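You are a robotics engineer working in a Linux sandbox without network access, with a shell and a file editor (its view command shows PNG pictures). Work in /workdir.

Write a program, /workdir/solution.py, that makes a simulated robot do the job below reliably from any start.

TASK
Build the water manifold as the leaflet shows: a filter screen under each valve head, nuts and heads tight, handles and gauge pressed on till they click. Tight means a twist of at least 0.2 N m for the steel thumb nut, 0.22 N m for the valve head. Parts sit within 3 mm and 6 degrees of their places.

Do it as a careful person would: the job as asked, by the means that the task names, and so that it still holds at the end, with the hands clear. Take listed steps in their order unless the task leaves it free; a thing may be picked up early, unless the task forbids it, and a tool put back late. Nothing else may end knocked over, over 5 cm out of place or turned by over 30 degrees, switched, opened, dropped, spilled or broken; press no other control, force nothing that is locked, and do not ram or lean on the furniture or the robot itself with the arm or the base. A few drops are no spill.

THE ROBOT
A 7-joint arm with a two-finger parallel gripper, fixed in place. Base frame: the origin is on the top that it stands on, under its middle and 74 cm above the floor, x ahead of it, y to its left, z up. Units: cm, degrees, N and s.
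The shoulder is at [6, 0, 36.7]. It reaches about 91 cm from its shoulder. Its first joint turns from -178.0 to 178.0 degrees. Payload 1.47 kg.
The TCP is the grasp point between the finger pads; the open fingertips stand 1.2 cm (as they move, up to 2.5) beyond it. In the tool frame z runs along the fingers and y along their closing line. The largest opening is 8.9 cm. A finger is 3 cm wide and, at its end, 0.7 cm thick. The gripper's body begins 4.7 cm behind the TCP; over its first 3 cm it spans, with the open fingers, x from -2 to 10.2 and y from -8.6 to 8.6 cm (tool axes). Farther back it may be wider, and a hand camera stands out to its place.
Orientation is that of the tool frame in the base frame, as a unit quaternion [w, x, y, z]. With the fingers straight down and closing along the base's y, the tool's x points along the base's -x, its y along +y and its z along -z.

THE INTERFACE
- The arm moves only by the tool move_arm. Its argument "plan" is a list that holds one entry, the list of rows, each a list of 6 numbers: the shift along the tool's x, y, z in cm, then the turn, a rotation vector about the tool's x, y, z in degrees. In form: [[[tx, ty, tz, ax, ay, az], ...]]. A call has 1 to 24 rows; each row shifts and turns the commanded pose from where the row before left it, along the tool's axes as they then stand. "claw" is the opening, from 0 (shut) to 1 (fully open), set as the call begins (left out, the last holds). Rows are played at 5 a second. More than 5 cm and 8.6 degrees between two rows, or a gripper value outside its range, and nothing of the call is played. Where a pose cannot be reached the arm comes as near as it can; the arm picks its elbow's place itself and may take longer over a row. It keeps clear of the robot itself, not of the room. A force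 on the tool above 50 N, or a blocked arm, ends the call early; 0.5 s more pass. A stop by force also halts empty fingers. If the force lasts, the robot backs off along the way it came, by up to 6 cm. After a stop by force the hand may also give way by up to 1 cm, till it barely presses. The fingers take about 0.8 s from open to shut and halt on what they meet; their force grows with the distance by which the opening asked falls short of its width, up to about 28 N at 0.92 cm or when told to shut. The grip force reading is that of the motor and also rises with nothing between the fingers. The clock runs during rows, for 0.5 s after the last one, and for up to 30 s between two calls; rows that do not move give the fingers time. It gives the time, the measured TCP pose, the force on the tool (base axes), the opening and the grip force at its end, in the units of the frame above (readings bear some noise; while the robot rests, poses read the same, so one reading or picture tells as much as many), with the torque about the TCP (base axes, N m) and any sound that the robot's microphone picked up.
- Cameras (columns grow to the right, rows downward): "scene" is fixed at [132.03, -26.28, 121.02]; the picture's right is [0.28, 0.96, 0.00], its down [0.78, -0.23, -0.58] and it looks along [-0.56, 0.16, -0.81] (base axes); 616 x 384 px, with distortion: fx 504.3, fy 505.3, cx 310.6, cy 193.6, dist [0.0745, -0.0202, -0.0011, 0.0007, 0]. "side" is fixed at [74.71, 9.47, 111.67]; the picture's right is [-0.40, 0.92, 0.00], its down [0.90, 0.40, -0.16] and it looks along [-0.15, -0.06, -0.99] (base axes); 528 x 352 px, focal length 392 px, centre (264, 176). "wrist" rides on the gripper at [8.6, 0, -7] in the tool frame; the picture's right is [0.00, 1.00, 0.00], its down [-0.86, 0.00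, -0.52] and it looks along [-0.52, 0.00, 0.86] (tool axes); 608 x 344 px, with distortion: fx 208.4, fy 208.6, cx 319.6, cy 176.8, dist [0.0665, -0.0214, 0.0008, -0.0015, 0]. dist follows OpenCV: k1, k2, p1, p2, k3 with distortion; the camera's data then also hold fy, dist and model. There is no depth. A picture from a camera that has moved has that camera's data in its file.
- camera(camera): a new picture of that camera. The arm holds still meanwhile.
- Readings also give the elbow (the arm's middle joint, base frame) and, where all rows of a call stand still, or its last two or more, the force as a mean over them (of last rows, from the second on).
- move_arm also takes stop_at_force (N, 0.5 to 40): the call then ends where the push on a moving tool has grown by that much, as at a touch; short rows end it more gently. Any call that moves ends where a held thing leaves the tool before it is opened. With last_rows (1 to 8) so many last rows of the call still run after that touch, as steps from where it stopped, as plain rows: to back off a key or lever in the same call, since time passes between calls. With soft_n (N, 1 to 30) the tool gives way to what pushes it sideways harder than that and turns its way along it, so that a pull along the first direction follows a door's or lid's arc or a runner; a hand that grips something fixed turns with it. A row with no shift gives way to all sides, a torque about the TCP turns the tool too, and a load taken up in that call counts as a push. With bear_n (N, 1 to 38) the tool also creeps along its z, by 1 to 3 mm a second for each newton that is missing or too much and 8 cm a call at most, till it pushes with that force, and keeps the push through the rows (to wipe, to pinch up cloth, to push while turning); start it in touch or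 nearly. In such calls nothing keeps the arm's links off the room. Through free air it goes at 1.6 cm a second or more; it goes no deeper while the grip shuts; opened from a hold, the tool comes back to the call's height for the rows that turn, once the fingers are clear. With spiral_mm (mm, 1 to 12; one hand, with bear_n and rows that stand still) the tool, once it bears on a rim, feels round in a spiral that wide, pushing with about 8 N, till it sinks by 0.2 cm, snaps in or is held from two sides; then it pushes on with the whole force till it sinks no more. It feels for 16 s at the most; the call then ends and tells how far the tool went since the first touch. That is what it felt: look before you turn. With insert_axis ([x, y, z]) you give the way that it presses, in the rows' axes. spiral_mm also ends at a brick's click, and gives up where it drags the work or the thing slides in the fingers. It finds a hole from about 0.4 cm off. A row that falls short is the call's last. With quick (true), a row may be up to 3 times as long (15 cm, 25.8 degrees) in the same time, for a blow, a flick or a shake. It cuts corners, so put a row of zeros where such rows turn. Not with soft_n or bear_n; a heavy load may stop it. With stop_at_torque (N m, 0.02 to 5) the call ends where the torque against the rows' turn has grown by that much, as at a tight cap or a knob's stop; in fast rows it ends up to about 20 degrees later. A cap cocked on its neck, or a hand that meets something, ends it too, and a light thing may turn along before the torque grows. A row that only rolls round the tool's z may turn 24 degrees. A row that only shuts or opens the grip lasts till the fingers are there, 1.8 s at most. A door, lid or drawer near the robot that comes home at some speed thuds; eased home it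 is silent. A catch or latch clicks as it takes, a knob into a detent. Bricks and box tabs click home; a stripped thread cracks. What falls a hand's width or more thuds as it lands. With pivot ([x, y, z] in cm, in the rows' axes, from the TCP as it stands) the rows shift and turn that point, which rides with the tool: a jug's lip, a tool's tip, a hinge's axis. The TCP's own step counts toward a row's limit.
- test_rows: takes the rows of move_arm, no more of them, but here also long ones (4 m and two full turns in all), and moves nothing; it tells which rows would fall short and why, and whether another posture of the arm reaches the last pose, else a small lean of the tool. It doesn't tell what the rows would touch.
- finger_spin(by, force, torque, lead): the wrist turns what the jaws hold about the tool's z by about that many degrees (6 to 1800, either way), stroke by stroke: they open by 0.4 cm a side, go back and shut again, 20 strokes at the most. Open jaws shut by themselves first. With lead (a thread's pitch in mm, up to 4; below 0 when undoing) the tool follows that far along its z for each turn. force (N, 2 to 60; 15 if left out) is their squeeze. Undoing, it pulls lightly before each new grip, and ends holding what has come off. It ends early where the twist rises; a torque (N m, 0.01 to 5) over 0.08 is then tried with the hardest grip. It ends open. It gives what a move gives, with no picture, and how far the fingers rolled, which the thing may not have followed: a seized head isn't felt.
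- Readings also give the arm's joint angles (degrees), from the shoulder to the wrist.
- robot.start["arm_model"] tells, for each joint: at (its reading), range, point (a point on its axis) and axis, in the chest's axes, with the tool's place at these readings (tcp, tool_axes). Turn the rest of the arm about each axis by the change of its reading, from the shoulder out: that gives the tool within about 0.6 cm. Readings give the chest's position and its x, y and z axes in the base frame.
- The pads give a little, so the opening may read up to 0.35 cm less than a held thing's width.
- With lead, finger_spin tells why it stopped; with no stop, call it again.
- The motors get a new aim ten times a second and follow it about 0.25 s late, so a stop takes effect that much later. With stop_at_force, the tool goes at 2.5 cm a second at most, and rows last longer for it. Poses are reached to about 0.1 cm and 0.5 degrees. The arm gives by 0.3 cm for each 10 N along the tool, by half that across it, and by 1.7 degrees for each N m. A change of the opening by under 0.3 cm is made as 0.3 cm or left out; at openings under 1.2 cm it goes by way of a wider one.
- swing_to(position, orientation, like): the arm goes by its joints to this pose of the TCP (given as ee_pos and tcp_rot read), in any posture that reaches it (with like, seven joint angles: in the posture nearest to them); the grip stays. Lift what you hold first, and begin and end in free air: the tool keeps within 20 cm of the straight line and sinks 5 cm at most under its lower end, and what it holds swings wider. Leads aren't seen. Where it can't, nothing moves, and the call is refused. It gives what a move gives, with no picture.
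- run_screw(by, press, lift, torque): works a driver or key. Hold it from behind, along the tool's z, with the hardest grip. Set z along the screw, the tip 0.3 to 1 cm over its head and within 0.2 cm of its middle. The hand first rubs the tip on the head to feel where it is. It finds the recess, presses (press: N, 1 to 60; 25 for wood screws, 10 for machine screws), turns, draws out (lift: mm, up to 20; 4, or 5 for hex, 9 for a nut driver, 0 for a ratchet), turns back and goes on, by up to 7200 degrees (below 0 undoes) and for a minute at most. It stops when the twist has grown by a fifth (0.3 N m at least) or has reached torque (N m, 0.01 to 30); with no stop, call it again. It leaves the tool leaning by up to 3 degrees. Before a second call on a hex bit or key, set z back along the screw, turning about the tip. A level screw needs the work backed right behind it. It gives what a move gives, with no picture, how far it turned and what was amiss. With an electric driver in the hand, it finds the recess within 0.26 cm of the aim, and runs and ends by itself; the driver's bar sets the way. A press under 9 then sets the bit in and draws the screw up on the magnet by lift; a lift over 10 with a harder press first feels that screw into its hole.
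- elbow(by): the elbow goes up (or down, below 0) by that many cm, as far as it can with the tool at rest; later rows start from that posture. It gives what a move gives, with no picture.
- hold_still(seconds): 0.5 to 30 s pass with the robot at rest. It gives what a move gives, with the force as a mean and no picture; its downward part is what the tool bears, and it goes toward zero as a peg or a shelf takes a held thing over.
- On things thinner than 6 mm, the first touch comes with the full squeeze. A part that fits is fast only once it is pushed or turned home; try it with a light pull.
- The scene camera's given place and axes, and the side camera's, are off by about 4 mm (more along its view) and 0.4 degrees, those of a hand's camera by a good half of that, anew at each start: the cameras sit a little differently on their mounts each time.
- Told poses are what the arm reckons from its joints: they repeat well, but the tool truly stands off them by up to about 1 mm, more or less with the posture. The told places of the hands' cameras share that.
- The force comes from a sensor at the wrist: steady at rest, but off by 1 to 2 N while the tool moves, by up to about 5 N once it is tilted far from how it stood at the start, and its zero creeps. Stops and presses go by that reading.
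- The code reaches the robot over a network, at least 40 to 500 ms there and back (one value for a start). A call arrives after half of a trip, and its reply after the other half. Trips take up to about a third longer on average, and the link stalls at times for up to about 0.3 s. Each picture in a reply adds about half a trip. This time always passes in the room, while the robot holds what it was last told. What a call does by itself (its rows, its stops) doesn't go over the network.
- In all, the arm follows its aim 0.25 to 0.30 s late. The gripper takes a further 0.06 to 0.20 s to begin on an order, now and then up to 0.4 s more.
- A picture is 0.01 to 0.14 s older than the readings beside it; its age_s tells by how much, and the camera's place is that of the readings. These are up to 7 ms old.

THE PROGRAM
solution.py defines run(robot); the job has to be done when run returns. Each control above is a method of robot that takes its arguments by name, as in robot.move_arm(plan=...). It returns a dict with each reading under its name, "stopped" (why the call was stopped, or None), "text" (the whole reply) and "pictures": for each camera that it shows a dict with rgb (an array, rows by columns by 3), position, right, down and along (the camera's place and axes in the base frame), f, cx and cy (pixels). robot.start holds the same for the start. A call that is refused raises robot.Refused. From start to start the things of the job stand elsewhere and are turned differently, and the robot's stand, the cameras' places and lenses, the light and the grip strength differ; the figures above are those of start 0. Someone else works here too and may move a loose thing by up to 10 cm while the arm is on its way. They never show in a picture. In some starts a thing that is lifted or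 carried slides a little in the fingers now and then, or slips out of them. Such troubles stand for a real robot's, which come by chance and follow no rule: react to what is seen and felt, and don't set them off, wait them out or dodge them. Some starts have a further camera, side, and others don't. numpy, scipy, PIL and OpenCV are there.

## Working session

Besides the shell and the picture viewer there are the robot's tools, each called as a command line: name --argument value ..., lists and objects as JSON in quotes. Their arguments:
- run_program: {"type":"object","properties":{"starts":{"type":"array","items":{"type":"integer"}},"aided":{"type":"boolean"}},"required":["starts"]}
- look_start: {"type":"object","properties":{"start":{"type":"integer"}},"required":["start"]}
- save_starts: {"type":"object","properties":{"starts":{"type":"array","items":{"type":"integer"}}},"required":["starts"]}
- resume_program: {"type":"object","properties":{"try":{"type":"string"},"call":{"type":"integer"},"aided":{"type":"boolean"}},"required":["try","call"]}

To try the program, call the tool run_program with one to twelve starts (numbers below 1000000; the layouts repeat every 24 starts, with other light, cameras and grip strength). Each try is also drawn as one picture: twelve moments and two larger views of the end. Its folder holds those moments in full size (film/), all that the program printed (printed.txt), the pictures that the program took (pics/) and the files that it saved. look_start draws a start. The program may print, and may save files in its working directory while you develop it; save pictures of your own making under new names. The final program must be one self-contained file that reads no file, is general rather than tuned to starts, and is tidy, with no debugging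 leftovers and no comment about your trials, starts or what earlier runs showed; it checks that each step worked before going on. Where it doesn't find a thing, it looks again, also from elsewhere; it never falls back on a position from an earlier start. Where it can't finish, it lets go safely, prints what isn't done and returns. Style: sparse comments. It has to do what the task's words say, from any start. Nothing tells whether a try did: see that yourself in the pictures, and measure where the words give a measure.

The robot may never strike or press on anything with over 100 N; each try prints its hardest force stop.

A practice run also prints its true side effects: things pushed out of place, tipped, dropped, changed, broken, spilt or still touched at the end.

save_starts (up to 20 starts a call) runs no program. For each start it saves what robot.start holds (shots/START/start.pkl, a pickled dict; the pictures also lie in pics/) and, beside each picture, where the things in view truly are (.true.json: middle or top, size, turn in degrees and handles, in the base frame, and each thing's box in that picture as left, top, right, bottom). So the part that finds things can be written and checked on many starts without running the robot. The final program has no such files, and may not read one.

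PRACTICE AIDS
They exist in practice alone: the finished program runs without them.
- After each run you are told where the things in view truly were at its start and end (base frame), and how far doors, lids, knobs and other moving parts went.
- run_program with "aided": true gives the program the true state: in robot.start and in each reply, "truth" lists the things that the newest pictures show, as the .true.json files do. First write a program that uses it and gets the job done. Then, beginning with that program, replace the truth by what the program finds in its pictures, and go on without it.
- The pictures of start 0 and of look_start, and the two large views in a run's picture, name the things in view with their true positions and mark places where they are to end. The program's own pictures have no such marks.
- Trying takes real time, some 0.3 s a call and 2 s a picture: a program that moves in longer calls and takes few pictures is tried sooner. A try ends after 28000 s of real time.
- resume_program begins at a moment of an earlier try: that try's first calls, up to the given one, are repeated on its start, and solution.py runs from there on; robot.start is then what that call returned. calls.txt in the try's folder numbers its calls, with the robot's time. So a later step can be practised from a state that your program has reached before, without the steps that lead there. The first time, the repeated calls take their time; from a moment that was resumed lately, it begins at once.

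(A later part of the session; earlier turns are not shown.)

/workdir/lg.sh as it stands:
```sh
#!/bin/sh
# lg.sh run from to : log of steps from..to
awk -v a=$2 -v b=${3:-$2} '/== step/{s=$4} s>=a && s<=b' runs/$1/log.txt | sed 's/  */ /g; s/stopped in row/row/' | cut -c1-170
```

run_program --starts '[4,5,7,2,12,13,16,17,18,19,20,1]' --aided true

```text
start 4: the program ran to its end; ended at 1002 s after 462 calls; force stops 0; side effects: none; picture: runs/022_start4/film.png
truly, at the start (base frame, cm): manifold bracket middle [45.2, 3.2, 4.5], turned 138.0 degrees; hot water bar middle [60.3, -23.7, 3.4], turned 138.0 degrees; cold water bar middle [67.6, -20.3, 3.4], turned 135.0 degrees; clamp bar middle [74.2, -15.4, 1.9], turned -132.0 degrees; clamp bar middle [81.6, -13.7, 1.9], turned -164.0 degrees; filter screen middle [27.7, 26.2, 2.5], turned 135.0 degrees; filter screen middle [31.7, 13.8, 2.5], turned -121.0 degrees; filter screen middle [36.8, 20.4, 2.5], turned -151.0 degrees; filter screen middle [16.9, 24.4, 2.5], turned -55.0 degrees; steel thumb nut middle [65.3, 11.4, 1.2], turned -52.0 degrees; steel thumb nut middle [65.4, -0.8, 2.1], turned -43.0 degrees; valve head middle [29.3, 41.0, 2.8], turned 113.0 degrees; valve head middle [27.2, 2.1, 2.8], turned -73.0 degrees; valve head middle [37.7, -6.7, 2.8], turned 122.0 degrees; valve head middle [17.4, 33.2, 2.8], turned 21.0 degrees; red valve handle middle [23.3, 6.4, 2.1], turned 154.0 degrees
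truly, at the end (base frame, cm): manifold bracket middle [45.2, 3.2, 4.5], turned 138.0 degrees; hot water bar middle [42.4, 0.0, 4.7], turned 138.0 degrees; cold water bar middle [48.2, 6.5, 4.6], turned 138.0 degrees; clamp bar middle [37.1, 9.7, 6.1], turned -42.0 degrees; clamp bar middle [52.5, -4.1, 6.1], turned 138.0 degrees; filter screen middle [27.7, 26.2, 2.5], turned 135.0 degrees; filter screen middle [31.7, 13.8, 2.5], turned -121.0 degrees; filter screen middle [36.8, 20.4, 2.5], turned -151.0 degrees; filter screen middle [16.9, 24.4, 2.5], turned -55.0 degrees; steel thumb nut middle [56.8, -16.8, 2.1], turned -1.0 degrees; steel thumb nut middle [37.2, 9.7, 7.7], turned -121.0 degrees; valve head middle [29.3, 41.0, 2.8], turned 113.0 degrees; valve head middle [27.2, 2.1, 2.8], turned -73.0 degrees; valve head middle [37.7, -6.7, 2.8], turned 122.0 degrees; valve head middle [17.4, 33.2, 2.8], turned 21.0 degrees; red valve handle middle [23.3, 6.4, 2.1], turned 154.0 degrees
Fitted: hot bar
Fitted: cold bar
Fitted: clamp bar
Fitted: clamp bar
Trying again: the thumb nut didn't run down its thread and come tight
Trying again: the thumb nut doesn't go into its seat
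Trying again: the thumb nut doesn't go into its seat
Trying again: the thumb nut doesn't go into its seat
Trying again: the thumb nut doesn't go into its seat
Trying again: the thumb nut doesn't go into its seat
Trying again: the thumb nut doesn't go into its seat
Trying again: the thumb nut doesn't go into its seat
Trying again: the thumb nut doesn't go into its seat
Stopping: the thumb nut can't be fitted
Not done: thumb nut, thumb nut, filter screen, filter screen, filter screen, filter screen, valve head, valve head, valve head, valve head, red handle, red handle, blue handle, blue handle, gauge

start 5: the program ran to its end; ended at 1024 s after 437 calls; force stops 0; side effects: none; picture: runs/022_start5/film.png
truly, at the start (base frame, cm): manifold bracket middle [47.1, -21.4, 4.5], turned 86.0 degrees; hot water bar middle [35.2, -49.9, 3.4], turned 86.0 degrees; cold water bar middle [43.2, -50.4, 3.4], turned 86.0 degrees; clamp bar middle [50.3, -55.7, 1.9], turned 176.0 degrees; clamp bar middle [58.9, -63.5, 1.9], turned -27.0 degrees; filter screen middle [61.0, -24.8, 2.5], turned -48.0 degrees; filter screen middle [50.7, 10.0, 2.5], turned 82.0 degrees; filter screen middle [53.7, -4.9, 2.5], turned 86.0 degrees; filter screen middle [54.7, 12.0, 2.5], turned -159.0 degrees; steel thumb nut middle [62.5, -50.7, 2.1], turned 114.0 degrees; steel thumb nut middle [65.6, -36.8, 1.2], turned 88.0 degrees; valve head middle [58.4, -5.1, 2.8], turned -21.0 degrees; valve head middle [65.1, -8.1, 2.8], turned -76.0 degrees; valve head middle [69.8, 6.9, 1.6], turned 147.0 degrees; valve head middle [53.8, 18.0, 2.8], turned 52.0 degrees; red valve handle middle [37.4, -2.5, 2.1], turned -108.0 degrees
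truly, at the end (base frame, cm): manifold bracket middle [47.0, -21.4, 4.5], turned 86.0 degrees; hot water bar middle [42.7, -21.2, 4.7], turned 86.0 degrees; cold water bar middle [51.5, -21.8, 4.6], turned 86.0 degrees; clamp bar middle [47.3, -11.1, 6.1], turned 86.0 degrees; clamp bar middle [45.9, -31.6, 6.1], turned 86.0 degrees; filter screen middle [61.0, -24.8, 2.5], turned -48.0 degrees; filter screen middle [50.7, 10.0, 2.5], turned 82.0 degrees; filter screen middle [53.7, -4.9, 2.5], turned 86.0 degrees; filter screen middle [54.7, 12.0, 2.5], turned -159.0 degrees; steel thumb nut middle [44.6, -43.4, 2.1], turned -2.0 degrees; steel thumb nut middle [47.2, -11.1, 7.7], turned -27.0 degrees; valve head middle [58.4, -5.2, 2.8], turned -21.0 degrees; valve head middle [65.1, -8.1, 2.8], turned -76.0 degrees; valve head middle [69.8, 6.9, 1.6], turned 147.0 degrees; valve head middle [53.8, 18.0, 2.8], turned 52.0 degrees; red valve handle middle [37.4, -2.6, 2.1], turned -108.0 degrees
Fitted: hot bar
Fitted: cold bar
Fitted: clamp bar
Fitted: clamp bar
Trying again: the thumb nut didn't run down its thread and come tight
Trying again: the thumb nut doesn't go into its seat
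Trying again: the thumb nut doesn't go into its seat
Trying again: the thumb nut doesn't go into its seat
Trying again: the thumb nut doesn't go into its seat
Trying again: the thumb nut doesn't go into its seat
Trying again: the thumb nut doesn't go into its seat
Stopping: the thumb nut can't be fitted
Not done: thumb nut, thumb nut, filter screen, filter screen, filter screen, filter screen, valve head, valve head, valve head, valve head, red handle, red handle, blue handle, blue handle, gauge

start 7: the program ran to its end; ended at 1086 s after 456 calls; force stops 0; side effects: none; picture: runs/022_start7/film.png
truly, at the start (base frame, cm): manifold bracket middle [52.7, -11.3, 4.5], turned 131.0 degrees; hot water bar middle [64.2, -39.9, 3.4], turned 131.0 degrees; cold water bar middle [70.3, -34.7, 3.4], turned 131.0 degrees; clamp bar middle [79.1, -33.5, 1.9], turned -139.0 degrees; clamp bar middle [83.2, -27.2, 1.9], turned -140.0 degrees; filter screen middle [38.4, -1.6, 2.5], turned 40.0 degrees; filter screen middle [69.4, 0.8, 0.7], turned 127.0 degrees; filter screen middle [55.0, 6.4, 2.5], turned -64.0 degrees; filter screen middle [33.0, 24.9, 2.5], turned -50.0 degrees; steel thumb nut middle [74.8, -10.3, 2.1], turned -14.0 degrees; steel thumb nut middle [64.6, -4.5, 2.1], turned 66.0 degrees; valve head middle [45.1, 22.7, 2.8], turned -136.0 degrees; valve head middle [38.6, -13.1, 2.8], turned -51.0 degrees; valve head middle [46.3, 9.2, 2.8], turned 108.0 degrees; valve head middle [36.2, 22.0, 2.8], turned -167.0 degrees; red valve handle middle [33.8, -3.1, 2.1], turned 131.0 degrees
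truly, at the end (base frame, cm): manifold bracket middle [52.7, -11.3, 4.5], turned 131.0 degrees; hot water bar middle [49.5, -14.1, 4.7], turned 131.0 degrees; cold water bar middle [56.1, -8.4, 4.6], turned 131.0 degrees; clamp bar middle [59.0, -19.4, 6.1], turned 130.0 degrees; clamp bar middle [45.7, -3.8, 6.1], turned 131.0 degrees; filter screen middle [38.4, -1.6, 2.5], turned 40.0 degrees; filter screen middle [69.4, 0.8, 0.7], turned 127.0 degrees; filter screen middle [55.0, 6.4, 2.5], turned -64.0 degrees; filter screen middle [33.0, 24.9, 2.5], turned -50.0 degrees; steel thumb nut middle [59.6, -32.4, 2.1], turned 23.0 degrees; steel thumb nut middle [45.6, -3.8, 7.7], turned 40.0 degrees; valve head middle [45.1, 22.7, 2.8], turned -136.0 degrees; valve head middle [38.6, -13.1, 2.8], turned -51.0 degrees; valve head middle [46.3, 9.2, 2.8], turned 108.0 degrees; valve head middle [36.2, 22.0, 2.8], turned -167.0 degrees; red valve handle middle [33.8, -3.1, 2.1], turned 131.0 degrees
Fitted: hot bar
Fitted: cold bar
Fitted: clamp bar
Fitted: clamp bar
Trying again: the thumb nut didn't run down its thread and come tight
Trying again: the thumb nut doesn't go into its seat
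Trying again: the thumb nut doesn't go into its seat
Trying again: the thumb nut doesn't go into its seat
Trying again: the thumb nut doesn't go into its seat
Trying again: the thumb nut doesn't go into its seat
Trying again: the thumb nut doesn't go into its seat
Trying again: the thumb nut doesn't go into its seat
Trying again: the thumb nut doesn't go into its seat
Trying again: the thumb nut doesn't go into its seat
Stopping: the thumb nut can't be fitted
Not done: thumb nut, thumb nut, filter screen, filter screen, filter screen, filter screen, valve head, valve head, valve head, valve head, red handle, red handle, blue handle, blue handle, gauge

start 2: the program ran to its end; ended at 183 s after 84 calls; force stops 0; side effects: none; picture: runs/022_start2/film.png
truly, at the start (base frame, cm): manifold bracket middle [30.1, 29.2, 4.5], turned 93.0 degrees; hot water bar middle [22.1, -7.8, 3.2], turned -75.0 degrees; cold water bar middle [29.8, -0.1, 3.4], turned 93.0 degrees; clamp bar middle [37.5, -4.5, 1.9], turned -177.0 degrees; clamp bar middle [47.0, -12.9, 1.7], turned 22.0 degrees; filter screen middle [45.4, 73.1, 1.3], turned 43.0 degrees; filter screen middle [40.5, 58.5, 2.5], turned 56.0 degrees; steel thumb nut middle [46.0, 33.3, 2.1], turned -68.0 degrees; steel thumb nut middle [48.5, 9.1, 2.1], turned 9.0 degrees; valve head middle [49.2, 43.3, 1.4], turned 60.0 degrees; valve head middle [47.3, 56.5, 2.0], turned -84.0 degrees; valve head middle [45.2, 50.8, 2.8], turned 50.0 degrees; valve head middle [31.5, 66.0, 2.8], turned -133.0 degrees; red valve handle middle [28.7, 47.3, 2.1], turned 19.0 degrees; blue valve handle middle [35.1, 73.5, 0.9], turned 80.0 degrees; pressure gauge middle [48.1, 17.3, 3.2], turned -82.0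 degrees
truly, at the end (base frame, cm): manifold bracket middle [30.1, 29.2, 4.5], turned 93.0 degrees; hot water bar middle [22.1, -7.8, 3.2], turned -75.0 degrees; cold water bar middle [29.8, -0.1, 3.4], turned 93.0 degrees; clamp bar middle [37.5, -4.5, 1.9], turned -177.0 degrees; clamp bar middle [47.0, -12.9, 1.7], turned 22.0 degrees; filter screen middle [45.4, 73.1, 1.3], turned 43.0 degrees; filter screen middle [40.5, 58.5, 2.5], turned 56.0 degrees; steel thumb nut middle [46.0, 33.3, 2.1], turned -68.0 degrees; steel thumb nut middle [48.5, 9.1, 2.1], turned 9.0 degrees; valve head middle [49.2, 43.3, 1.4], turned 60.0 degrees; valve head middle [47.3, 56.5, 2.0], turned -84.0 degrees; valve head middle [45.2, 50.8, 2.8], turned 50.0 degrees; valve head middle [31.5, 66.0, 2.8], turned -133.0 degrees; red valve handle middle [28.7, 47.3, 2.1], turned 19.0 degrees; blue valve handle middle [24.1, 53.1, 2.1], turned 15.0 degrees; blue valve handle middle [35.1, 73.5, 0.9], turned 80.0 degrees
Trying again: the hot bar can't be gripped where it lies
Trying again: the hot bar can't be gripped where it lies
Trying again: the hot bar can't be gripped where it lies
Trying again: the hot bar can't be gripped where it lies
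Trying again: the hot bar can't be gripped where it lies
Trying again: the hot bar can't be gripped where it lies
Trying again: the hot bar can't be gripped where it lies
Trying again: the hot bar can't be gripped where it lies
Trying again: the hot bar can't be gripped where it lies
Trying again: the hot bar can't be gripped where it lies
Stopping: the hot bar can't be fitted
Not done: hot bar, cold bar, clamp bar, clamp bar, thumb nut, thumb nut, filter screen, filter screen, filter screen, filter screen, valve head, valve head, valve head, valve head, red handle, red handle, blue handle, blue handle, gauge

start 12: the program ran to its end; ended at 911 s after 438 calls; force stops 0; side effects: none; picture: runs/022_start12/film.png
truly, at the start (base frame, cm): manifold bracket middle [49.3, 3.9, 4.5], turned 129.0 degrees; hot water bar middle [60.0, -25.1, 3.4], turned 129.0 degrees; cold water bar middle [66.2, -20.1, 3.4], turned 129.0 degrees; clamp bar middle [78.4, -22.3, 1.9], turned 25.0 degrees; clamp bar middle [78.9, -16.0, 1.9], turned -141.0 degrees; filter screen middle [32.5, 3.0, 2.5], turned -46.0 degrees; filter screen middle [44.7, 36.9, 2.5], turned -87.0 degrees; filter screen middle [54.9, 29.9, 0.7], turned -49.0 degrees; filter screen middle [29.1, 37.8, 2.5], turned 30.0 degrees; steel thumb nut middle [76.1, -3.8, 2.1], turned -138.0 degrees; steel thumb nut middle [69.4, -3.7, 2.1], turned -57.0 degrees; valve head middle [40.1, 31.4, 2.8], turned -101.0 degrees; valve head middle [45.1, 24.3, 2.8], turned 3.0 degrees; valve head middle [40.1, 18.3, 2.8], turned -139.0 degrees; valve head middle [39.8, 41.8, 2.8], turned 55.0 degrees; red valve handle middle [34.2, 15.6, 2.1], turned 111.0 degrees
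truly, at the end (base frame, cm): manifold bracket middle [49.3, 3.9, 4.5], turned 129.0 degrees; hot water bar middle [45.9, 1.2, 4.7], turned 129.0 degrees; cold water bar middle [52.8, 6.6, 4.6], turned 129.0 degrees; clamp bar middle [55.4, -4.4, 6.1], turned -51.0 degrees; clamp bar middle [42.5, 11.5, 6.1], turned 129.0 degrees; filter screen middle [32.6, 3.0, 2.5], turned -46.0 degrees; filter screen middle [44.8, 36.9, 2.5], turned -87.0 degrees; filter screen middle [54.9, 29.9, 0.7], turned -49.0 degrees; filter screen middle [29.1, 37.8, 2.5], turned 30.0 degrees; steel thumb nut middle [56.8, -18.5, 2.1], turned 45.0 degrees; steel thumb nut middle [42.4, 11.5, 7.7], turned 21.0 degrees; valve head middle [40.1, 31.4, 2.8], turned -101.0 degrees; valve head middle [45.1, 24.3, 2.8], turned 3.0 degrees; valve head middle [40.1, 18.3, 2.8], turned -139.0 degrees; valve head middle [39.8, 41.8, 2.8], turned 55.0 degrees; red valve handle middle [34.2, 15.6, 2.1], turned 111.0 degrees
Fitted: hot bar
Fitted: cold bar
Fitted: clamp bar
Fitted: clamp bar
Trying again: the thumb nut didn't run down its thread and come tight
Trying again: the thumb nut can't be gripped where it lies
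Trying again: the thumb nut doesn't go into its seat
Trying again: the thumb nut doesn't go into its seat
Trying again: the thumb nut doesn't go into its seat
Trying again: the thumb nut doesn't go into its seat
Trying again: the thumb nut doesn't go into its seat
Trying again: the thumb nut doesn't go into its seat
Trying again: the thumb nut doesn't go into its seat
Trying again: the thumb nut doesn't go into its seat
Stopping: the thumb nut can't be fitted
Not done: thumb nut, thumb nut, filter screen, filter screen, filter screen, filter screen, valve head, valve head, valve head, valve head, red handle, red handle, blue handle, blue handle, gauge

start 13: the program ran to its end; ended at 924 s after 425 calls; force stops 0; side effects: none; picture: runs/022_start13/film.png
truly, at the start (base frame, cm): manifold bracket middle [51.1, 6.3, 4.5], turned 140.0 degrees; hot water bar middle [67.0, -20.1, 3.4], turned 140.0 degrees; cold water bar middle [72.2, -14.0, 3.4], turned 140.0 degrees; clamp bar middle [80.6, -11.3, 1.9], turned -130.0 degrees; clamp bar middle [83.8, -7.5, 1.9], turned -130.0 degrees; filter screen middle [44.1, 34.2, 2.5], turned -130.0 degrees; filter screen middle [33.2, 29.6, 2.5], turned -170.0 degrees; filter screen middle [40.2, 25.1, 2.5], turned 130.0 degrees; filter screen middle [17.3, 30.0, 2.5], turned -1.0 degrees; steel thumb nut middle [52.6, -12.2, 2.1], turned 99.0 degrees; steel thumb nut middle [74.7, 8.3, 2.1], turned 174.0 degrees; valve head middle [61.1, 20.2, 2.8], turned 110.0 degrees; valve head middle [39.4, 39.8, 2.5], turned -40.0 degrees; valve head middle [31.8, 49.2, 1.6], turned -118.0 degrees; valve head middle [21.1, 43.4, 1.4], turned 155.0 degrees; red valve handle middle [21.5, 17.0, 2.1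], turned 63.0 degrees
truly, at the end (base frame, cm): manifold bracket middle [51.0, 6.3, 4.5], turned 140.0 degrees; hot water bar middle [48.3, 2.9, 4.7], turned 140.0 degrees; cold water bar middle [53.9, 9.7, 4.6], turned 140.0 degrees; clamp bar middle [42.9, 12.6, 6.1], turned 140.0 degrees; clamp bar middle [58.7, -0.7, 6.1], turned 140.0 degrees; filter screen middle [44.1, 34.2, 2.5], turned -130.0 degrees; filter screen middle [33.2, 29.6, 2.5], turned -170.0 degrees; filter screen middle [40.2, 25.1, 2.5], turned 130.0 degrees; filter screen middle [17.3, 30.0, 2.5], turned -1.0 degrees; steel thumb nut middle [42.8, 12.5, 7.7], turned 41.0 degrees; steel thumb nut middle [62.4, -14.3, 2.1], turned -53.0 degrees; valve head middle [61.1, 20.1, 2.8], turned 110.0 degrees; valve head middle [39.3, 39.8, 2.1], turned -40.0 degrees; valve head middle [31.8, 49.2, 1.6], turned -118.0 degrees; valve head middle [21.1, 43.4, 1.4], turned 155.0 degrees; red valve handle middle [21.5, 17.0, 2.1], turned 63.0 degrees
Fitted: hot bar
Fitted: cold bar
Fitted: clamp bar
Fitted: clamp bar
Trying again: the thumb nut didn't run down its thread and come tight
Trying again: the thumb nut didn't run down its thread and come tight
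Trying again: the thumb nut isn't where it was
Trying again: the thumb nut doesn't go into its seat
Trying again: the thumb nut slipped out of the fingers
Trying again: the thumb nut doesn't go into its seat
Trying again: the thumb nut doesn't go into its seat
Trying again: the thumb nut doesn't go into its seat
Trying again: the thumb nut doesn't go into its seat
Trying again: the thumb nut doesn't go into its seat
Stopping: the thumb nut can't be fitted
Not done: thumb nut, thumb nut, filter screen, filter screen, filter screen, filter screen, valve head, valve head, valve head, valve head, red handle, red handle, blue handle, blue handle, gauge

start 16: the program ran to its end; ended at 916 s after 460 calls; force stops 0; side effects: none; picture: runs/022_start16/film.png
truly, at the start (base frame, cm): manifold bracket middle [50.4, 2.0, 4.5], turned 136.0 degrees; hot water bar middle [64.5, -25.4, 3.4], turned 136.0 degrees; cold water bar middle [70.0, -19.7, 3.4], turned 136.0 degrees; clamp bar middle [78.6, -17.6, 1.9], turned -134.0 degrees; clamp bar middle [83.4, -13.2, 1.9], turned 44.0 degrees; filter screen middle [61.3, 15.5, 2.5], turned 79.0 degrees; filter screen middle [32.0, 28.9, 2.5], turned -154.0 degrees; filter screen middle [37.3, 25.7, 2.5], turned -3.0 degrees; filter screen middle [27.2, 41.4, 1.3], turned -69.0 degrees; steel thumb nut middle [75.1, -3.8, 2.1], turned 90.0 degrees; steel thumb nut middle [59.7, 10.9, 2.1], turned 146.0 degrees; valve head middle [30.4, 3.8, 2.8], turned -161.0 degrees; valve head middle [41.5, 27.9, 2.8], turned -88.0 degrees; valve head middle [33.5, 45.2, 1.7], turned 152.0 degrees; valve head middle [17.3, 26.3, 2.8], turned -106.0 degrees; red valve handle middle [34.4, 11.2, 2.1], turned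 -134.0 degrees
truly, at the end (base frame, cm): manifold bracket middle [50.4, 2.0, 4.5], turned 136.0 degrees; hot water bar middle [47.3, -1.1, 4.7], turned 136.0 degrees; cold water bar middle [53.5, 5.2, 4.6], turned 136.0 degrees; clamp bar middle [42.6, 8.8, 6.1], turned 136.0 degrees; clamp bar middle [57.4, -5.6, 6.1], turned -44.0 degrees; filter screen middle [61.3, 15.5, 2.5], turned 79.0 degrees; filter screen middle [32.0, 28.9, 2.5], turned -154.0 degrees; filter screen middle [37.3, 25.7, 2.5], turned -3.0 degrees; filter screen middle [27.2, 41.4, 1.3], turned -69.0 degrees; steel thumb nut middle [61.5, -18.3, 2.1], turned -68.0 degrees; steel thumb nut middle [42.6, 8.8, 7.7], turned 144.0 degrees; valve head middle [30.4, 3.8, 2.8], turned -161.0 degrees; valve head middle [41.5, 27.9, 2.8], turned -88.0 degrees; valve head middle [33.6, 45.2, 1.6], turned 153.0 degrees; valve head middle [17.3, 26.2, 2.8], turned -106.0 degrees; red valve handle middle [34.4, 11.2, 2.1], turned -134.0 degrees
Fitted: hot bar
Fitted: cold bar
Fitted: clamp bar
Fitted: clamp bar
Trying again: the thumb nut didn't run down its thread and come tight
Trying again: the thumb nut doesn't go into its seat
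Trying again: the thumb nut doesn't go into its seat
Trying again: the thumb nut doesn't go into its seat
Trying again: the thumb nut doesn't go into its seat
Trying again: the thumb nut doesn't go into its seat
Trying again: the thumb nut doesn't go into its seat
Trying again: the thumb nut doesn't go into its seat
Trying again: the thumb nut doesn't go into its seat
Trying again: the thumb nut doesn't go into its seat
Stopping: the thumb nut can't be fitted
Not done: thumb nut, thumb nut, filter screen, filter screen, filter screen, filter screen, valve head, valve head, valve head, valve head, red handle, red handle, blue handle, blue handle, gauge

start 17: the program ran to its end; ended at 851 s after 407 calls; force stops 0; side effects: none; picture: runs/022_start17/film.png
truly, at the start (base frame, cm): manifold bracket middle [56.2, 0.2, 4.5], turned 134.0 degrees; hot water bar middle [69.4, -27.7, 3.4], turned 134.0 degrees; cold water bar middle [75.1, -22.2, 3.4], turned 134.0 degrees; clamp bar middle [83.8, -20.4, 1.9], turned -136.0 degrees; clamp bar middle [85.3, -15.1, 1.9], turned -140.0 degrees; filter screen middle [48.0, 21.4, 2.5], turned -113.0 degrees; filter screen middle [45.7, 35.6, 2.5], turned -119.0 degrees; filter screen middle [44.6, 19.7, 2.5], turned 74.0 degrees; filter screen middle [28.4, 33.1, 1.3], turned 123.0 degrees; steel thumb nut middle [84.0, -5.5, 2.1], turned 145.0 degrees; steel thumb nut middle [74.8, -5.5, 2.1], turned 2.0 degrees; valve head middle [45.3, -8.2, 2.8], turned 53.0 degrees; valve head middle [59.4, 21.7, 2.8], turned 150.0 degrees; valve head middle [48.5, 30.0, 2.8], turned 140.0 degrees; valve head middle [40.3, 39.0, 2.8], turned 22.0 degrees; red valve handle middle [39.1, 10.2, 2.1],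 turned -54.0 degrees
truly, at the end (base frame, cm): manifold bracket middle [56.2, 0.2, 4.5], turned 134.0 degrees; hot water bar middle [53.1, -2.9, 4.7], turned 134.0 degrees; cold water bar middle [59.4, 3.3, 4.6], turned 134.0 degrees; clamp bar middle [63.0, -7.5, 6.1], turned 134.0 degrees; clamp bar middle [48.7, 7.3, 6.1], turned 133.0 degrees; filter screen middle [48.0, 21.4, 2.5], turned -113.0 degrees; filter screen middle [45.7, 35.6, 2.5], turned -119.0 degrees; filter screen middle [44.6, 19.7, 2.5], turned 74.0 degrees; filter screen middle [28.4, 33.1, 1.3], turned 123.0 degrees; steel thumb nut middle [63.2, -21.4, 2.1], turned 36.0 degrees; steel thumb nut middle [48.7, 7.2, 7.7], turned 47.0 degrees; valve head middle [45.3, -8.2, 2.8], turned 53.0 degrees; valve head middle [59.4, 21.7, 2.8], turned 150.0 degrees; valve head middle [48.5, 30.0, 2.8], turned 140.0 degrees; valve head middle [40.3, 39.0, 2.8], turned 22.0 degrees; red valve handle middle [39.1, 10.2, 2.1], turned -54.0 degrees
Fitted: hot bar
Fitted: cold bar
Fitted: clamp bar
Fitted: clamp bar
Trying again: the thumb nut didn't run down its thread and come tight
Trying again: the thumb nut can't be gripped where it lies
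Trying again: the thumb nut doesn't go into its seat
Trying again: the thumb nut doesn't go into its seat
Trying again: the thumb nut doesn't go into its seat
Trying again: the thumb nut doesn't go into its seat
Trying again: the thumb nut doesn't go into its seat
Trying again: the thumb nut doesn't go into its seat
Trying again: the thumb nut doesn't go into its seat
Stopping: the thumb nut can't be fitted
Not done: thumb nut, thumb nut, filter screen, filter screen, filter screen, filter screen, valve head, valve head, valve head, valve head, red handle, red handle, blue handle, blue handle, gauge

start 18: the program ran to its end; ended at 1133 s after 481 calls; force stops 0; side effects: none; picture: runs/022_start18/film.png
truly, at the start (base frame, cm): manifold bracket middle [34.7, -29.6, 4.5], turned 94.0 degrees; hot water bar middle [26.7, -59.4, 3.4], turned 94.0 degrees; cold water bar middle [34.7, -58.9, 3.4], turned 94.0 degrees; clamp bar middle [40.0, -60.2, 1.9], turned -5.0 degrees; clamp bar middle [51.1, -59.7, 1.9], turned -18.0 degrees; filter screen middle [50.1, 3.1, 2.5], turned 109.0 degrees; filter screen middle [51.6, -30.4, 2.5], turned 21.0 degrees; filter screen middle [43.5, 1.0, 2.5], turned 129.0 degrees; filter screen middle [30.8, 15.5, 1.3], turned -31.0 degrees; steel thumb nut middle [48.9, -48.2, 2.1], turned 60.0 degrees; steel thumb nut middle [49.5, -38.2, 2.1], turned 120.0 degrees; valve head middle [39.3, -9.0, 2.8], turned -87.0 degrees; valve head middle [30.6, -13.0, 2.8], turned 174.0 degrees; valve head middle [21.4, -23.6, 2.8], turned 17.0 degrees; valve head middle [34.0, 11.0, 2.8], turned 83.0 degrees; red valve handle middle [22.1, -7.6, 2.1], turned -57.0 degrees
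truly, at the end (base frame, cm): manifold bracket middle [34.7, -29.6, 4.5], turned 94.0 degrees; hot water bar middle [30.4, -29.9, 4.7], turned 94.0 degrees; cold water bar middle [39.2, -29.4, 4.6], turned 94.0 degrees; clamp bar middle [33.5, -19.4, 6.1], turned 94.0 degrees; clamp bar middle [34.9, -40.0, 6.1], turned -86.0 degrees; filter screen middle [50.1, 3.1, 2.5], turned 109.0 degrees; filter screen middle [51.6, -30.4, 2.5], turned 21.0 degrees; filter screen middle [43.5, 1.0, 2.5], turned 129.0 degrees; filter screen middle [30.8, 15.5, 1.3], turned -31.0 degrees; steel thumb nut middle [29.1, -52.0, 2.1], turned 7.0 degrees; steel thumb nut middle [33.6, -19.4, 7.7], turned 128.0 degrees; valve head middle [39.3, -9.0, 2.8], turned -87.0 degrees; valve head middle [30.6, -13.0, 2.8], turned 174.0 degrees; valve head middle [21.4, -23.6, 2.8], turned 17.0 degrees; valve head middle [34.0, 11.0, 2.8], turned 83.0 degrees; red valve handle middle [22.1, -7.6, 2.1], turned -57.0 degrees
Fitted: hot bar
Fitted: cold bar
Fitted: clamp bar
Fitted: clamp bar
Trying again: the thumb nut didn't run down its thread and come tight
Trying again: the thumb nut doesn't go into its seat
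Trying again: the thumb nut doesn't go into its seat
Trying again: the thumb nut doesn't go into its seat
Trying again: the thumb nut doesn't go into its seat
Trying again: the thumb nut doesn't go into its seat
Trying again: the thumb nut doesn't go into its seat
Trying again: the thumb nut doesn't go into its seat
Trying again: the thumb nut doesn't go into its seat
Trying again: the thumb nut doesn't go into its seat
Stopping: the thumb nut can't be fitted
Not done: thumb nut, thumb nut, filter screen, filter screen, filter screen, filter screen, valve head, valve head, valve head, valve head, red handle, red handle, blue handle, blue handle, gauge

start 19: the program ran to its end; ended at 945 s after 467 calls; force stops 0; side effects: none; picture: runs/022_start19/film.png
truly, at the start (base frame, cm): manifold bracket middle [48.9, 0.3, 4.5], turned 136.0 degrees; hot water bar middle [63.1, -27.0, 3.4], turned 136.0 degrees; cold water bar middle [68.7, -21.3, 3.4], turned 136.0 degrees; clamp bar middle [77.3, -19.2, 1.9], turned -134.0 degrees; clamp bar middle [84.7, -15.6, 1.9], turned -80.0 degrees; filter screen middle [33.5, 40.5, 1.3], turned 115.0 degrees; filter screen middle [18.1, 7.4, 1.3], turned 101.0 degrees; filter screen middle [50.0, 18.1, 2.5], turned -151.0 degrees; filter screen middle [23.6, 39.4, 0.7], turned -154.0 degrees; steel thumb nut middle [75.8, -1.3, 2.1], turned 46.0 degrees; steel thumb nut middle [68.0, -1.3, 2.1], turned -66.0 degrees; valve head middle [29.2, 21.7, 2.8], turned -45.0 degrees; valve head middle [38.7, 32.3, 2.8], turned -153.0 degrees; valve head middle [45.9, 25.1, 2.8], turned 143.0 degrees; valve head middle [20.4, 33.6, 1.4], turned -8.0 degrees; red valve handle middle [25.3, 3.9, 2.1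], turned 41.0 degrees
truly, at the end (base frame, cm): manifold bracket middle [48.9, 0.3, 4.5], turned 136.0 degrees; hot water bar middle [45.9, -2.8, 4.7], turned 136.0 degrees; cold water bar middle [52.0, 3.5, 4.6], turned 136.0 degrees; clamp bar middle [41.2, 7.2, 6.1], turned 136.0 degrees; clamp bar middle [56.0, -7.0, 6.1], turned -44.0 degrees; filter screen middle [33.5, 40.5, 1.3], turned 115.0 degrees; filter screen middle [18.1, 7.4, 1.3], turned 101.0 degrees; filter screen middle [50.0, 18.1, 2.5], turned -151.0 degrees; filter screen middle [23.6, 39.4, 0.7], turned -154.0 degrees; steel thumb nut middle [60.9, -18.9, 2.1], turned -173.0 degrees; steel thumb nut middle [41.1, 7.1, 7.7], turned -61.0 degrees; valve head middle [29.2, 21.7, 2.8], turned -45.0 degrees; valve head middle [38.7, 32.3, 2.8], turned -153.0 degrees; valve head middle [45.9, 25.1, 2.8], turned 143.0 degrees; valve head middle [20.4, 33.6, 1.4], turned -8.0 degrees; red valve handle middle [25.3, 3.9, 2.1], turned 41.0 degrees
Fitted: hot bar
Fitted: cold bar
Fitted: clamp bar
Fitted: clamp bar
Trying again: the thumb nut didn't run down its thread and come tight
Trying again: the thumb nut doesn't go into its seat
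Trying again: the thumb nut doesn't go into its seat
Trying again: the thumb nut doesn't go into its seat
Trying again: the thumb nut doesn't go into its seat
Trying again: the thumb nut doesn't go into its seat
Trying again: the thumb nut doesn't go into its seat
Trying again: the thumb nut doesn't go into its seat
Trying again: the thumb nut doesn't go into its seat
Trying again: the thumb nut doesn't go into its seat
Stopping: the thumb nut can't be fitted
Not done: thumb nut, thumb nut, filter screen, filter screen, filter screen, filter screen, valve head, valve head, valve head, valve head, red handle, red handle, blue handle, blue handle, gauge

start 20: the program ran to its end; ended at 879 s after 389 calls; force stops 0; side effects: none; picture: runs/022_start20/film.png
truly, at the start (base frame, cm): manifold bracket middle [53.7, -1.7, 4.5], turned 132.0 degrees; hot water bar middle [65.9, -30.1, 3.4], turned 132.0 degrees; cold water bar middle [71.9, -24.7, 3.4], turned 132.0 degrees; clamp bar middle [80.6, -23.2, 1.9], turned -138.0 degrees; clamp bar middle [84.3, -19.9, 1.9], turned -138.0 degrees; filter screen middle [36.5, 25.6, 2.5], turned -155.0 degrees; filter screen middle [55.5, 17.7, 2.5], turned -133.0 degrees; filter screen middle [62.1, 8.8, 2.5], turned -153.0 degrees; filter screen middle [20.8, 26.2, 1.3], turned 74.0 degrees; steel thumb nut middle [75.0, -4.8, 2.1], turned 171.0 degrees; steel thumb nut middle [68.3, 6.3, 2.1], turned -147.0 degrees; valve head middle [49.7, 29.6, 2.6], turned -53.0 degrees; valve head middle [44.1, 38.5, 1.4], turned 100.0 degrees; valve head middle [34.8, 19.4, 2.8], turned -67.0 degrees; valve head middle [28.0, 35.4, 1.4], turned 131.0 degrees; red valve handle middle [33.0, 11.7,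 2.1], turned -29.0 degrees
truly, at the end (base frame, cm): manifold bracket middle [53.7, -1.8, 4.5], turned 132.0 degrees; hot water bar middle [50.5, -4.7, 4.7], turned 132.0 degrees; cold water bar middle [57.0, 1.2, 4.6], turned 132.0 degrees; clamp bar middle [46.4, 5.5, 6.1], turned 132.0 degrees; clamp bar middle [60.2, -9.7, 6.1], turned 132.0 degrees; filter screen middle [36.5, 25.6, 2.5], turned -155.0 degrees; filter screen middle [55.5, 17.7, 2.5], turned -133.0 degrees; filter screen middle [62.1, 8.8, 2.5], turned -153.0 degrees; filter screen middle [20.8, 26.2, 1.3], turned 74.0 degrees; steel thumb nut middle [46.4, 5.5, 7.7], turned 90.0 degrees; steel thumb nut middle [46.3, 5.6, 9.5], turned -26.0 degrees; valve head middle [50.0, 29.4, 2.5], turned -58.0 degrees; valve head middle [44.1, 38.5, 1.4], turned 100.0 degrees; valve head middle [34.8, 19.3, 2.8], turned -67.0 degrees; valve head middle [28.0, 35.4, 1.4], turned 131.0 degrees; red valve handle middle [33.0, 11.6, 2.1], turned -29.0 degrees
Fitted: hot bar
Fitted: cold bar
Fitted: clamp bar
Fitted: clamp bar
Trying again: the thumb nut didn't run down its thread and come tight
Trying again: the thumb nut doesn't go into its seat
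Trying again: the thumb nut doesn't go into its seat
Trying again: the thumb nut doesn't go into its seat
Trying again: the thumb nut slipped out of the fingers
Stopping: no thumb nut is to be found
Not done: thumb nut, thumb nut, filter screen, filter screen, filter screen, filter screen, valve head, valve head, valve head, valve head, red handle, red handle, blue handle, blue handle, gauge

start 1: the program ran to its end; ended at 1039 s after 477 calls; force stops 0; side effects: none; picture: runs/022_start1/film.png
truly, at the start (base frame, cm): manifold bracket middle [47.8, 4.1, 4.5], turned 138.0 degrees; hot water bar middle [62.9, -22.9, 3.4], turned 138.0 degrees; cold water bar middle [68.2, -16.9, 3.4], turned 138.0 degrees; clamp bar middle [80.1, -17.3, 1.9], turned -109.0 degrees; clamp bar middle [88.4, -14.1, 1.9], turned -153.0 degrees; filter screen middle [48.2, 27.2, 2.5], turned -123.0 degrees; filter screen middle [33.8, 26.9, 2.5], turned -61.0 degrees; filter screen middle [35.5, 0.1, 2.5], turned -39.0 degrees; filter screen middle [26.9, 33.0, 2.5], turned 47.0 degrees; steel thumb nut middle [63.8, 5.5, 2.1], turned 31.0 degrees; steel thumb nut middle [45.0, -12.8, 2.1], turned 159.0 degrees; valve head middle [39.4, 31.4, 2.8], turned 36.0 degrees; valve head middle [17.4, 9.5, 1.7], turned -42.0 degrees; valve head middle [33.7, 35.8, 2.8], turned -50.0 degrees; valve head middle [23.2, 46.0, 1.4], turned -170.0 degrees; red valve handle middle [26.5, 12.1, 2.1], turned 110.0 degrees
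truly, at the end (base frame, cm): manifold bracket middle [47.8, 4.1, 4.5], turned 138.0 degrees; hot water bar middle [45.0, 0.9, 4.7], turned 138.0 degrees; cold water bar middle [50.9, 7.3, 4.6], turned 138.0 degrees; clamp bar middle [39.9, 10.6, 6.1], turned 138.0 degrees; clamp bar middle [55.1, -3.2, 6.1], turned 138.0 degrees; filter screen middle [48.2, 27.2, 2.5], turned -123.0 degrees; filter screen middle [33.8, 26.9, 2.5], turned -61.0 degrees; filter screen middle [35.5, 0.1, 2.5], turned -39.0 degrees; filter screen middle [26.9, 33.0, 2.5], turned 47.0 degrees; steel thumb nut middle [39.8, 10.6, 7.7], turned 12.0 degrees; steel thumb nut middle [57.6, -18.1, 2.1], turned 166.0 degrees; valve head middle [39.4, 31.4, 2.8], turned 35.0 degrees; valve head middle [17.4, 9.4, 1.7], turned -42.0 degrees; valve head middle [33.7, 35.8, 2.8], turned -51.0 degrees; valve head middle [23.2, 46.0, 1.4], turned -170.0 degrees; red valve handle middle [26.5, 12.1, 2.1], turned 110.0 degrees
Fitted: hot bar
Fitted: cold bar
Fitted: clamp bar
Fitted: clamp bar
Trying again: the thumb nut didn't run down its thread and come tight
Trying again: the thumb nut doesn't go into its seat
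Trying again: the thumb nut doesn't go into its seat
Trying again: the thumb nut doesn't go into its seat
Trying again: the thumb nut doesn't go into its seat
Trying again: the thumb nut doesn't go into its seat
Trying again: the thumb nut doesn't go into its seat
Trying again: the thumb nut doesn't go into its seat
Trying again: the thumb nut doesn't go into its seat
Trying again: the thumb nut doesn't go into its seat
Stopping: the thumb nut can't be fitted
Not done: thumb nut, thumb nut, filter screen, filter screen, filter screen, filter screen, valve head, valve head, valve head, valve head, red handle, red handle, blue handle, blue handle, gauge
```

```bash
cd /workdir; for s in 4 5 7 12 13 16 17 18 19 20 1; do echo "## $s"; ./lg.sh 022_start$s 4 | grep -A4 -m1 TROUBLE | cut -c1-150; done; grep -h -E "travel fails|swing refused|blocked" runs/022*/log.txt | cut -c1-200 | head
```

```text
## 4
 42 TROUBLE the thumb nut didn't run down its thread and come tight t 434.1 B [10.33 0.02 14.43] F [0.2, -0.3, -0.8] gap 3.81 
 46 inspect thumb nut 4 0.0 0.21 thumb nut ?
 48 inspect thumb nut 2 0.39 0.46 thumb nut mb nut [-0.01 0.01 0.05] tilt 90/90
 48 plan 12.48 12.0 tilt 15.0 open 4.8 at [ -9.5 -20.11 1.15] 90.0
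 49 recheck [0.02 0.01 0. ] 0.49 mb nut [-0.03 -0. 0.05] tilt 90/90
## 5
 61 TROUBLE the thumb nut didn't run down its thread and come tight t 565.9 B [10.35 0.06 14.51] F [-0.5, -0.6, -0.2] gap 3.79 
 63 inspect thumb nut 2 0 0 None None
 65 inspect thumb nut 2 1.29 0.52 thumb nut mb nut [-0.08 0.05 0.04] tilt 0/0
 65 plan 7.03 0.0 tilt 15.0 open 4.8 at [-28.22 -17.84 2.11] 0.0
 66 recheck [0.01 0.03 0. ] 0.52 mb nut [-0.1 0.03 -0.01] tilt 0/0
## 7
 42 TROUBLE the thumb nut didn't run down its thread and come tight t 444.8 B [10.32 0.07 14.42] F [-0.5, 0.6, 0.2] gap 3.81 
 44 inspect thumb nut 2 0.0 0.11 thumb nut ?
 46 inspect thumb nut 2 1.91 0.58 thumb nut mb nut [-0.03 0.04 0.04] tilt 0/0
 46 plan 1.09 final tilt 0.0 open 4.8 at [-13.62 -17.95 2.11] 0.0
 47 recheck [0.06 0. 0. ] 0.63 mb nut [-0.09 0.04 -0.01] tilt 0/0
## 12
 42 TROUBLE the thumb nut didn't run down its thread and come tight t 412.6 B [10.38 -0.14 14.7 ] F [-0.2, -0.2, 0.3] gap 3.84 
 46 inspect thumb nut 4 0.0 0.27 thumb nut ?
 46 TROUBLE the thumb nut can't be gripped where it lies t 425.5 B [ 9.56 -2.67 15.28] F [0.0, -0.1, 0.1] gap 8.88 
 48 inspect thumb nut 2 1.63 0.56 thumb nut mb nut [-0.03 -0.03 0.01] tilt 0/0
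 48 plan 1.35 final tilt 0.0 open 4.8 at [-22.9 -16.33 2.11] 0.0
## 13
 44 TROUBLE the thumb nut didn't run down its thread and come tight t 414.4 B [10.38 0.14 14.31] F [-0.5, 0.2, -0.1] gap 3.72 
 46 inspect thumb nut 2 0.0 0.5 thumb nut mb nut [-0.06 -0.09 -0.23] tilt 0/1
 47 align [-0.09 -0.04 -0.06] 0.33
 47 confirm 0.33 [0.1 0.04 7.93] 0.15 mb nut [ 0.16 -0.04 -0.17] tilt 0/0
 47 lower -0.0 [-0.02 -0.08] t 427.2 B [10.41 0.2 9.97] F [-0.7, 0.3, 0.2] gap 3.75 
## 16
 42 TROUBLE the thumb nut didn't run down its thread and come tight t 407.1 B [10.43 -0.08 14.68] F [0.0, 0.5, -0.1] gap 3.84 
 44 inspect thumb nut 2 0.0 0.54 filter screen ?
 46 inspect thumb nut 2 1.32 0.51 thumb nut mb nut [-0.07 0.03 -0.07] tilt 0/0
 46 plan 0.97 final tilt 0.0 open 4.8 at [-21.94 -13.43 2.11] 0.0
 47 recheck [-0.06 0. 0. ] 0.62 mb nut [-0.01 0.03 -0.01] tilt 0/0
## 17
 42 TROUBLE the thumb nut didn't run down its thread and come tight t 398.1 B [10.32 0.1 14.78] F [0.0, -0.2, 0.5] gap 3.85 
 46 inspect thumb nut 4 0.0 0.25 thumb nut ?
 46 TROUBLE the thumb nut can't be gripped where it lies t 411.3 B [10.14 -1.02 15.67] F [0.0, -0.4, 0.1] gap 8.89 
 48 inspect thumb nut 2 1.67 0.56 thumb nut mb nut [-0.01 -0.11 0.1 ] tilt 0/0
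 48 plan 7.09 0.0 tilt 22.5 open 4.8 at [-23.41 -16.54 2.11] 0.0
## 18
 42 TROUBLE the thumb nut didn't run down its thread and come tight t 444.9 B [10.25 0.02 14.73] F [-0.3, -0.5, 0.2] gap 3.84 
 44 inspect thumb nut 2 0 0 None None
 48 inspect thumb nut 4 0.61 0.43 thumb nut mb nut [ 0.05 -0.02 0.02] tilt 0/0
 48 plan 0.98 final tilt 0.0 open 4.8 at [-19.35 -13.46 2.11] 0.0
 49 recheck [-0.01 0.04 0. ] 0.52 mb nut [ 0.06 -0.05 -0.01] tilt 0/0
## 19
 42 TROUBLE the thumb nut didn't run down its thread and come tight t 410.3 B [10.15 0.11 14.77] F [0.0, -0.5, 0.1] gap 3.76 
 44 inspect thumb nut 2 0.0 0.07 thumb nut ?
 48 inspect thumb nut 4 0.01 0.14 thumb nut ?
 50 inspect thumb nut 2 1.77 0.56 thumb nut mb nut [ 0.03 -0.07 -0.08] tilt 0/0
 50 plan 1.09 final tilt 0.0 open 4.8 at [-20.48 -17.99 2.11] 0.0
## 20
 42 TROUBLE the thumb nut didn't run down its thread and come tight t 444.8 B [10.35 0.21 14.9 ] F [-0.2, 0.3, 0.2] gap 3.84 
 46 inspect thumb nut 4 0.0 0.2 thumb nut ?
 48 inspect thumb nut 2 0 0 None None
 52 inspect thumb nut 4 0.0 0.2 thumb nut e head [ 0.11 -0.4 0.49] tilt 90/95
 54 inspect thumb nut 2 1.52 0.54 thumb nut mb nut [-0. 0.03 0.06] tilt 0/0
## 1
 47 TROUBLE the thumb nut didn't run down its thread and come tight t 451.5 B [10.27 -0.01 14.7 ] F [0.0, -0.1, 0.3] gap 3.84 
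 49 inspect thumb nut 2 0.0 0.1 thumb nut ?
 51 inspect thumb nut 2 1.42 0.51 thumb nut mb nut [-0.02 -0.07 0.01] tilt 0/0
 51 plan 0.98 final tilt 0.0 open 4.8 at [-9.19 13.89 2.11] 0.0
 52 recheck [ 0.01 -0.01 0. ] 0.58 mb nut [-0.03 -0.07 -0.01] tilt 0/0
 83     travel fails 1 8 8 joints allow a turn about the tool's z of: [220.0, -130.0] [ -4.7   6.8  12.2 142.3  -2.4  30.7 -47.4] [  8.   7.   0. 142.  -0.  31. -49.] t 691.6 B [10.27  0.16 15.22] F [
```

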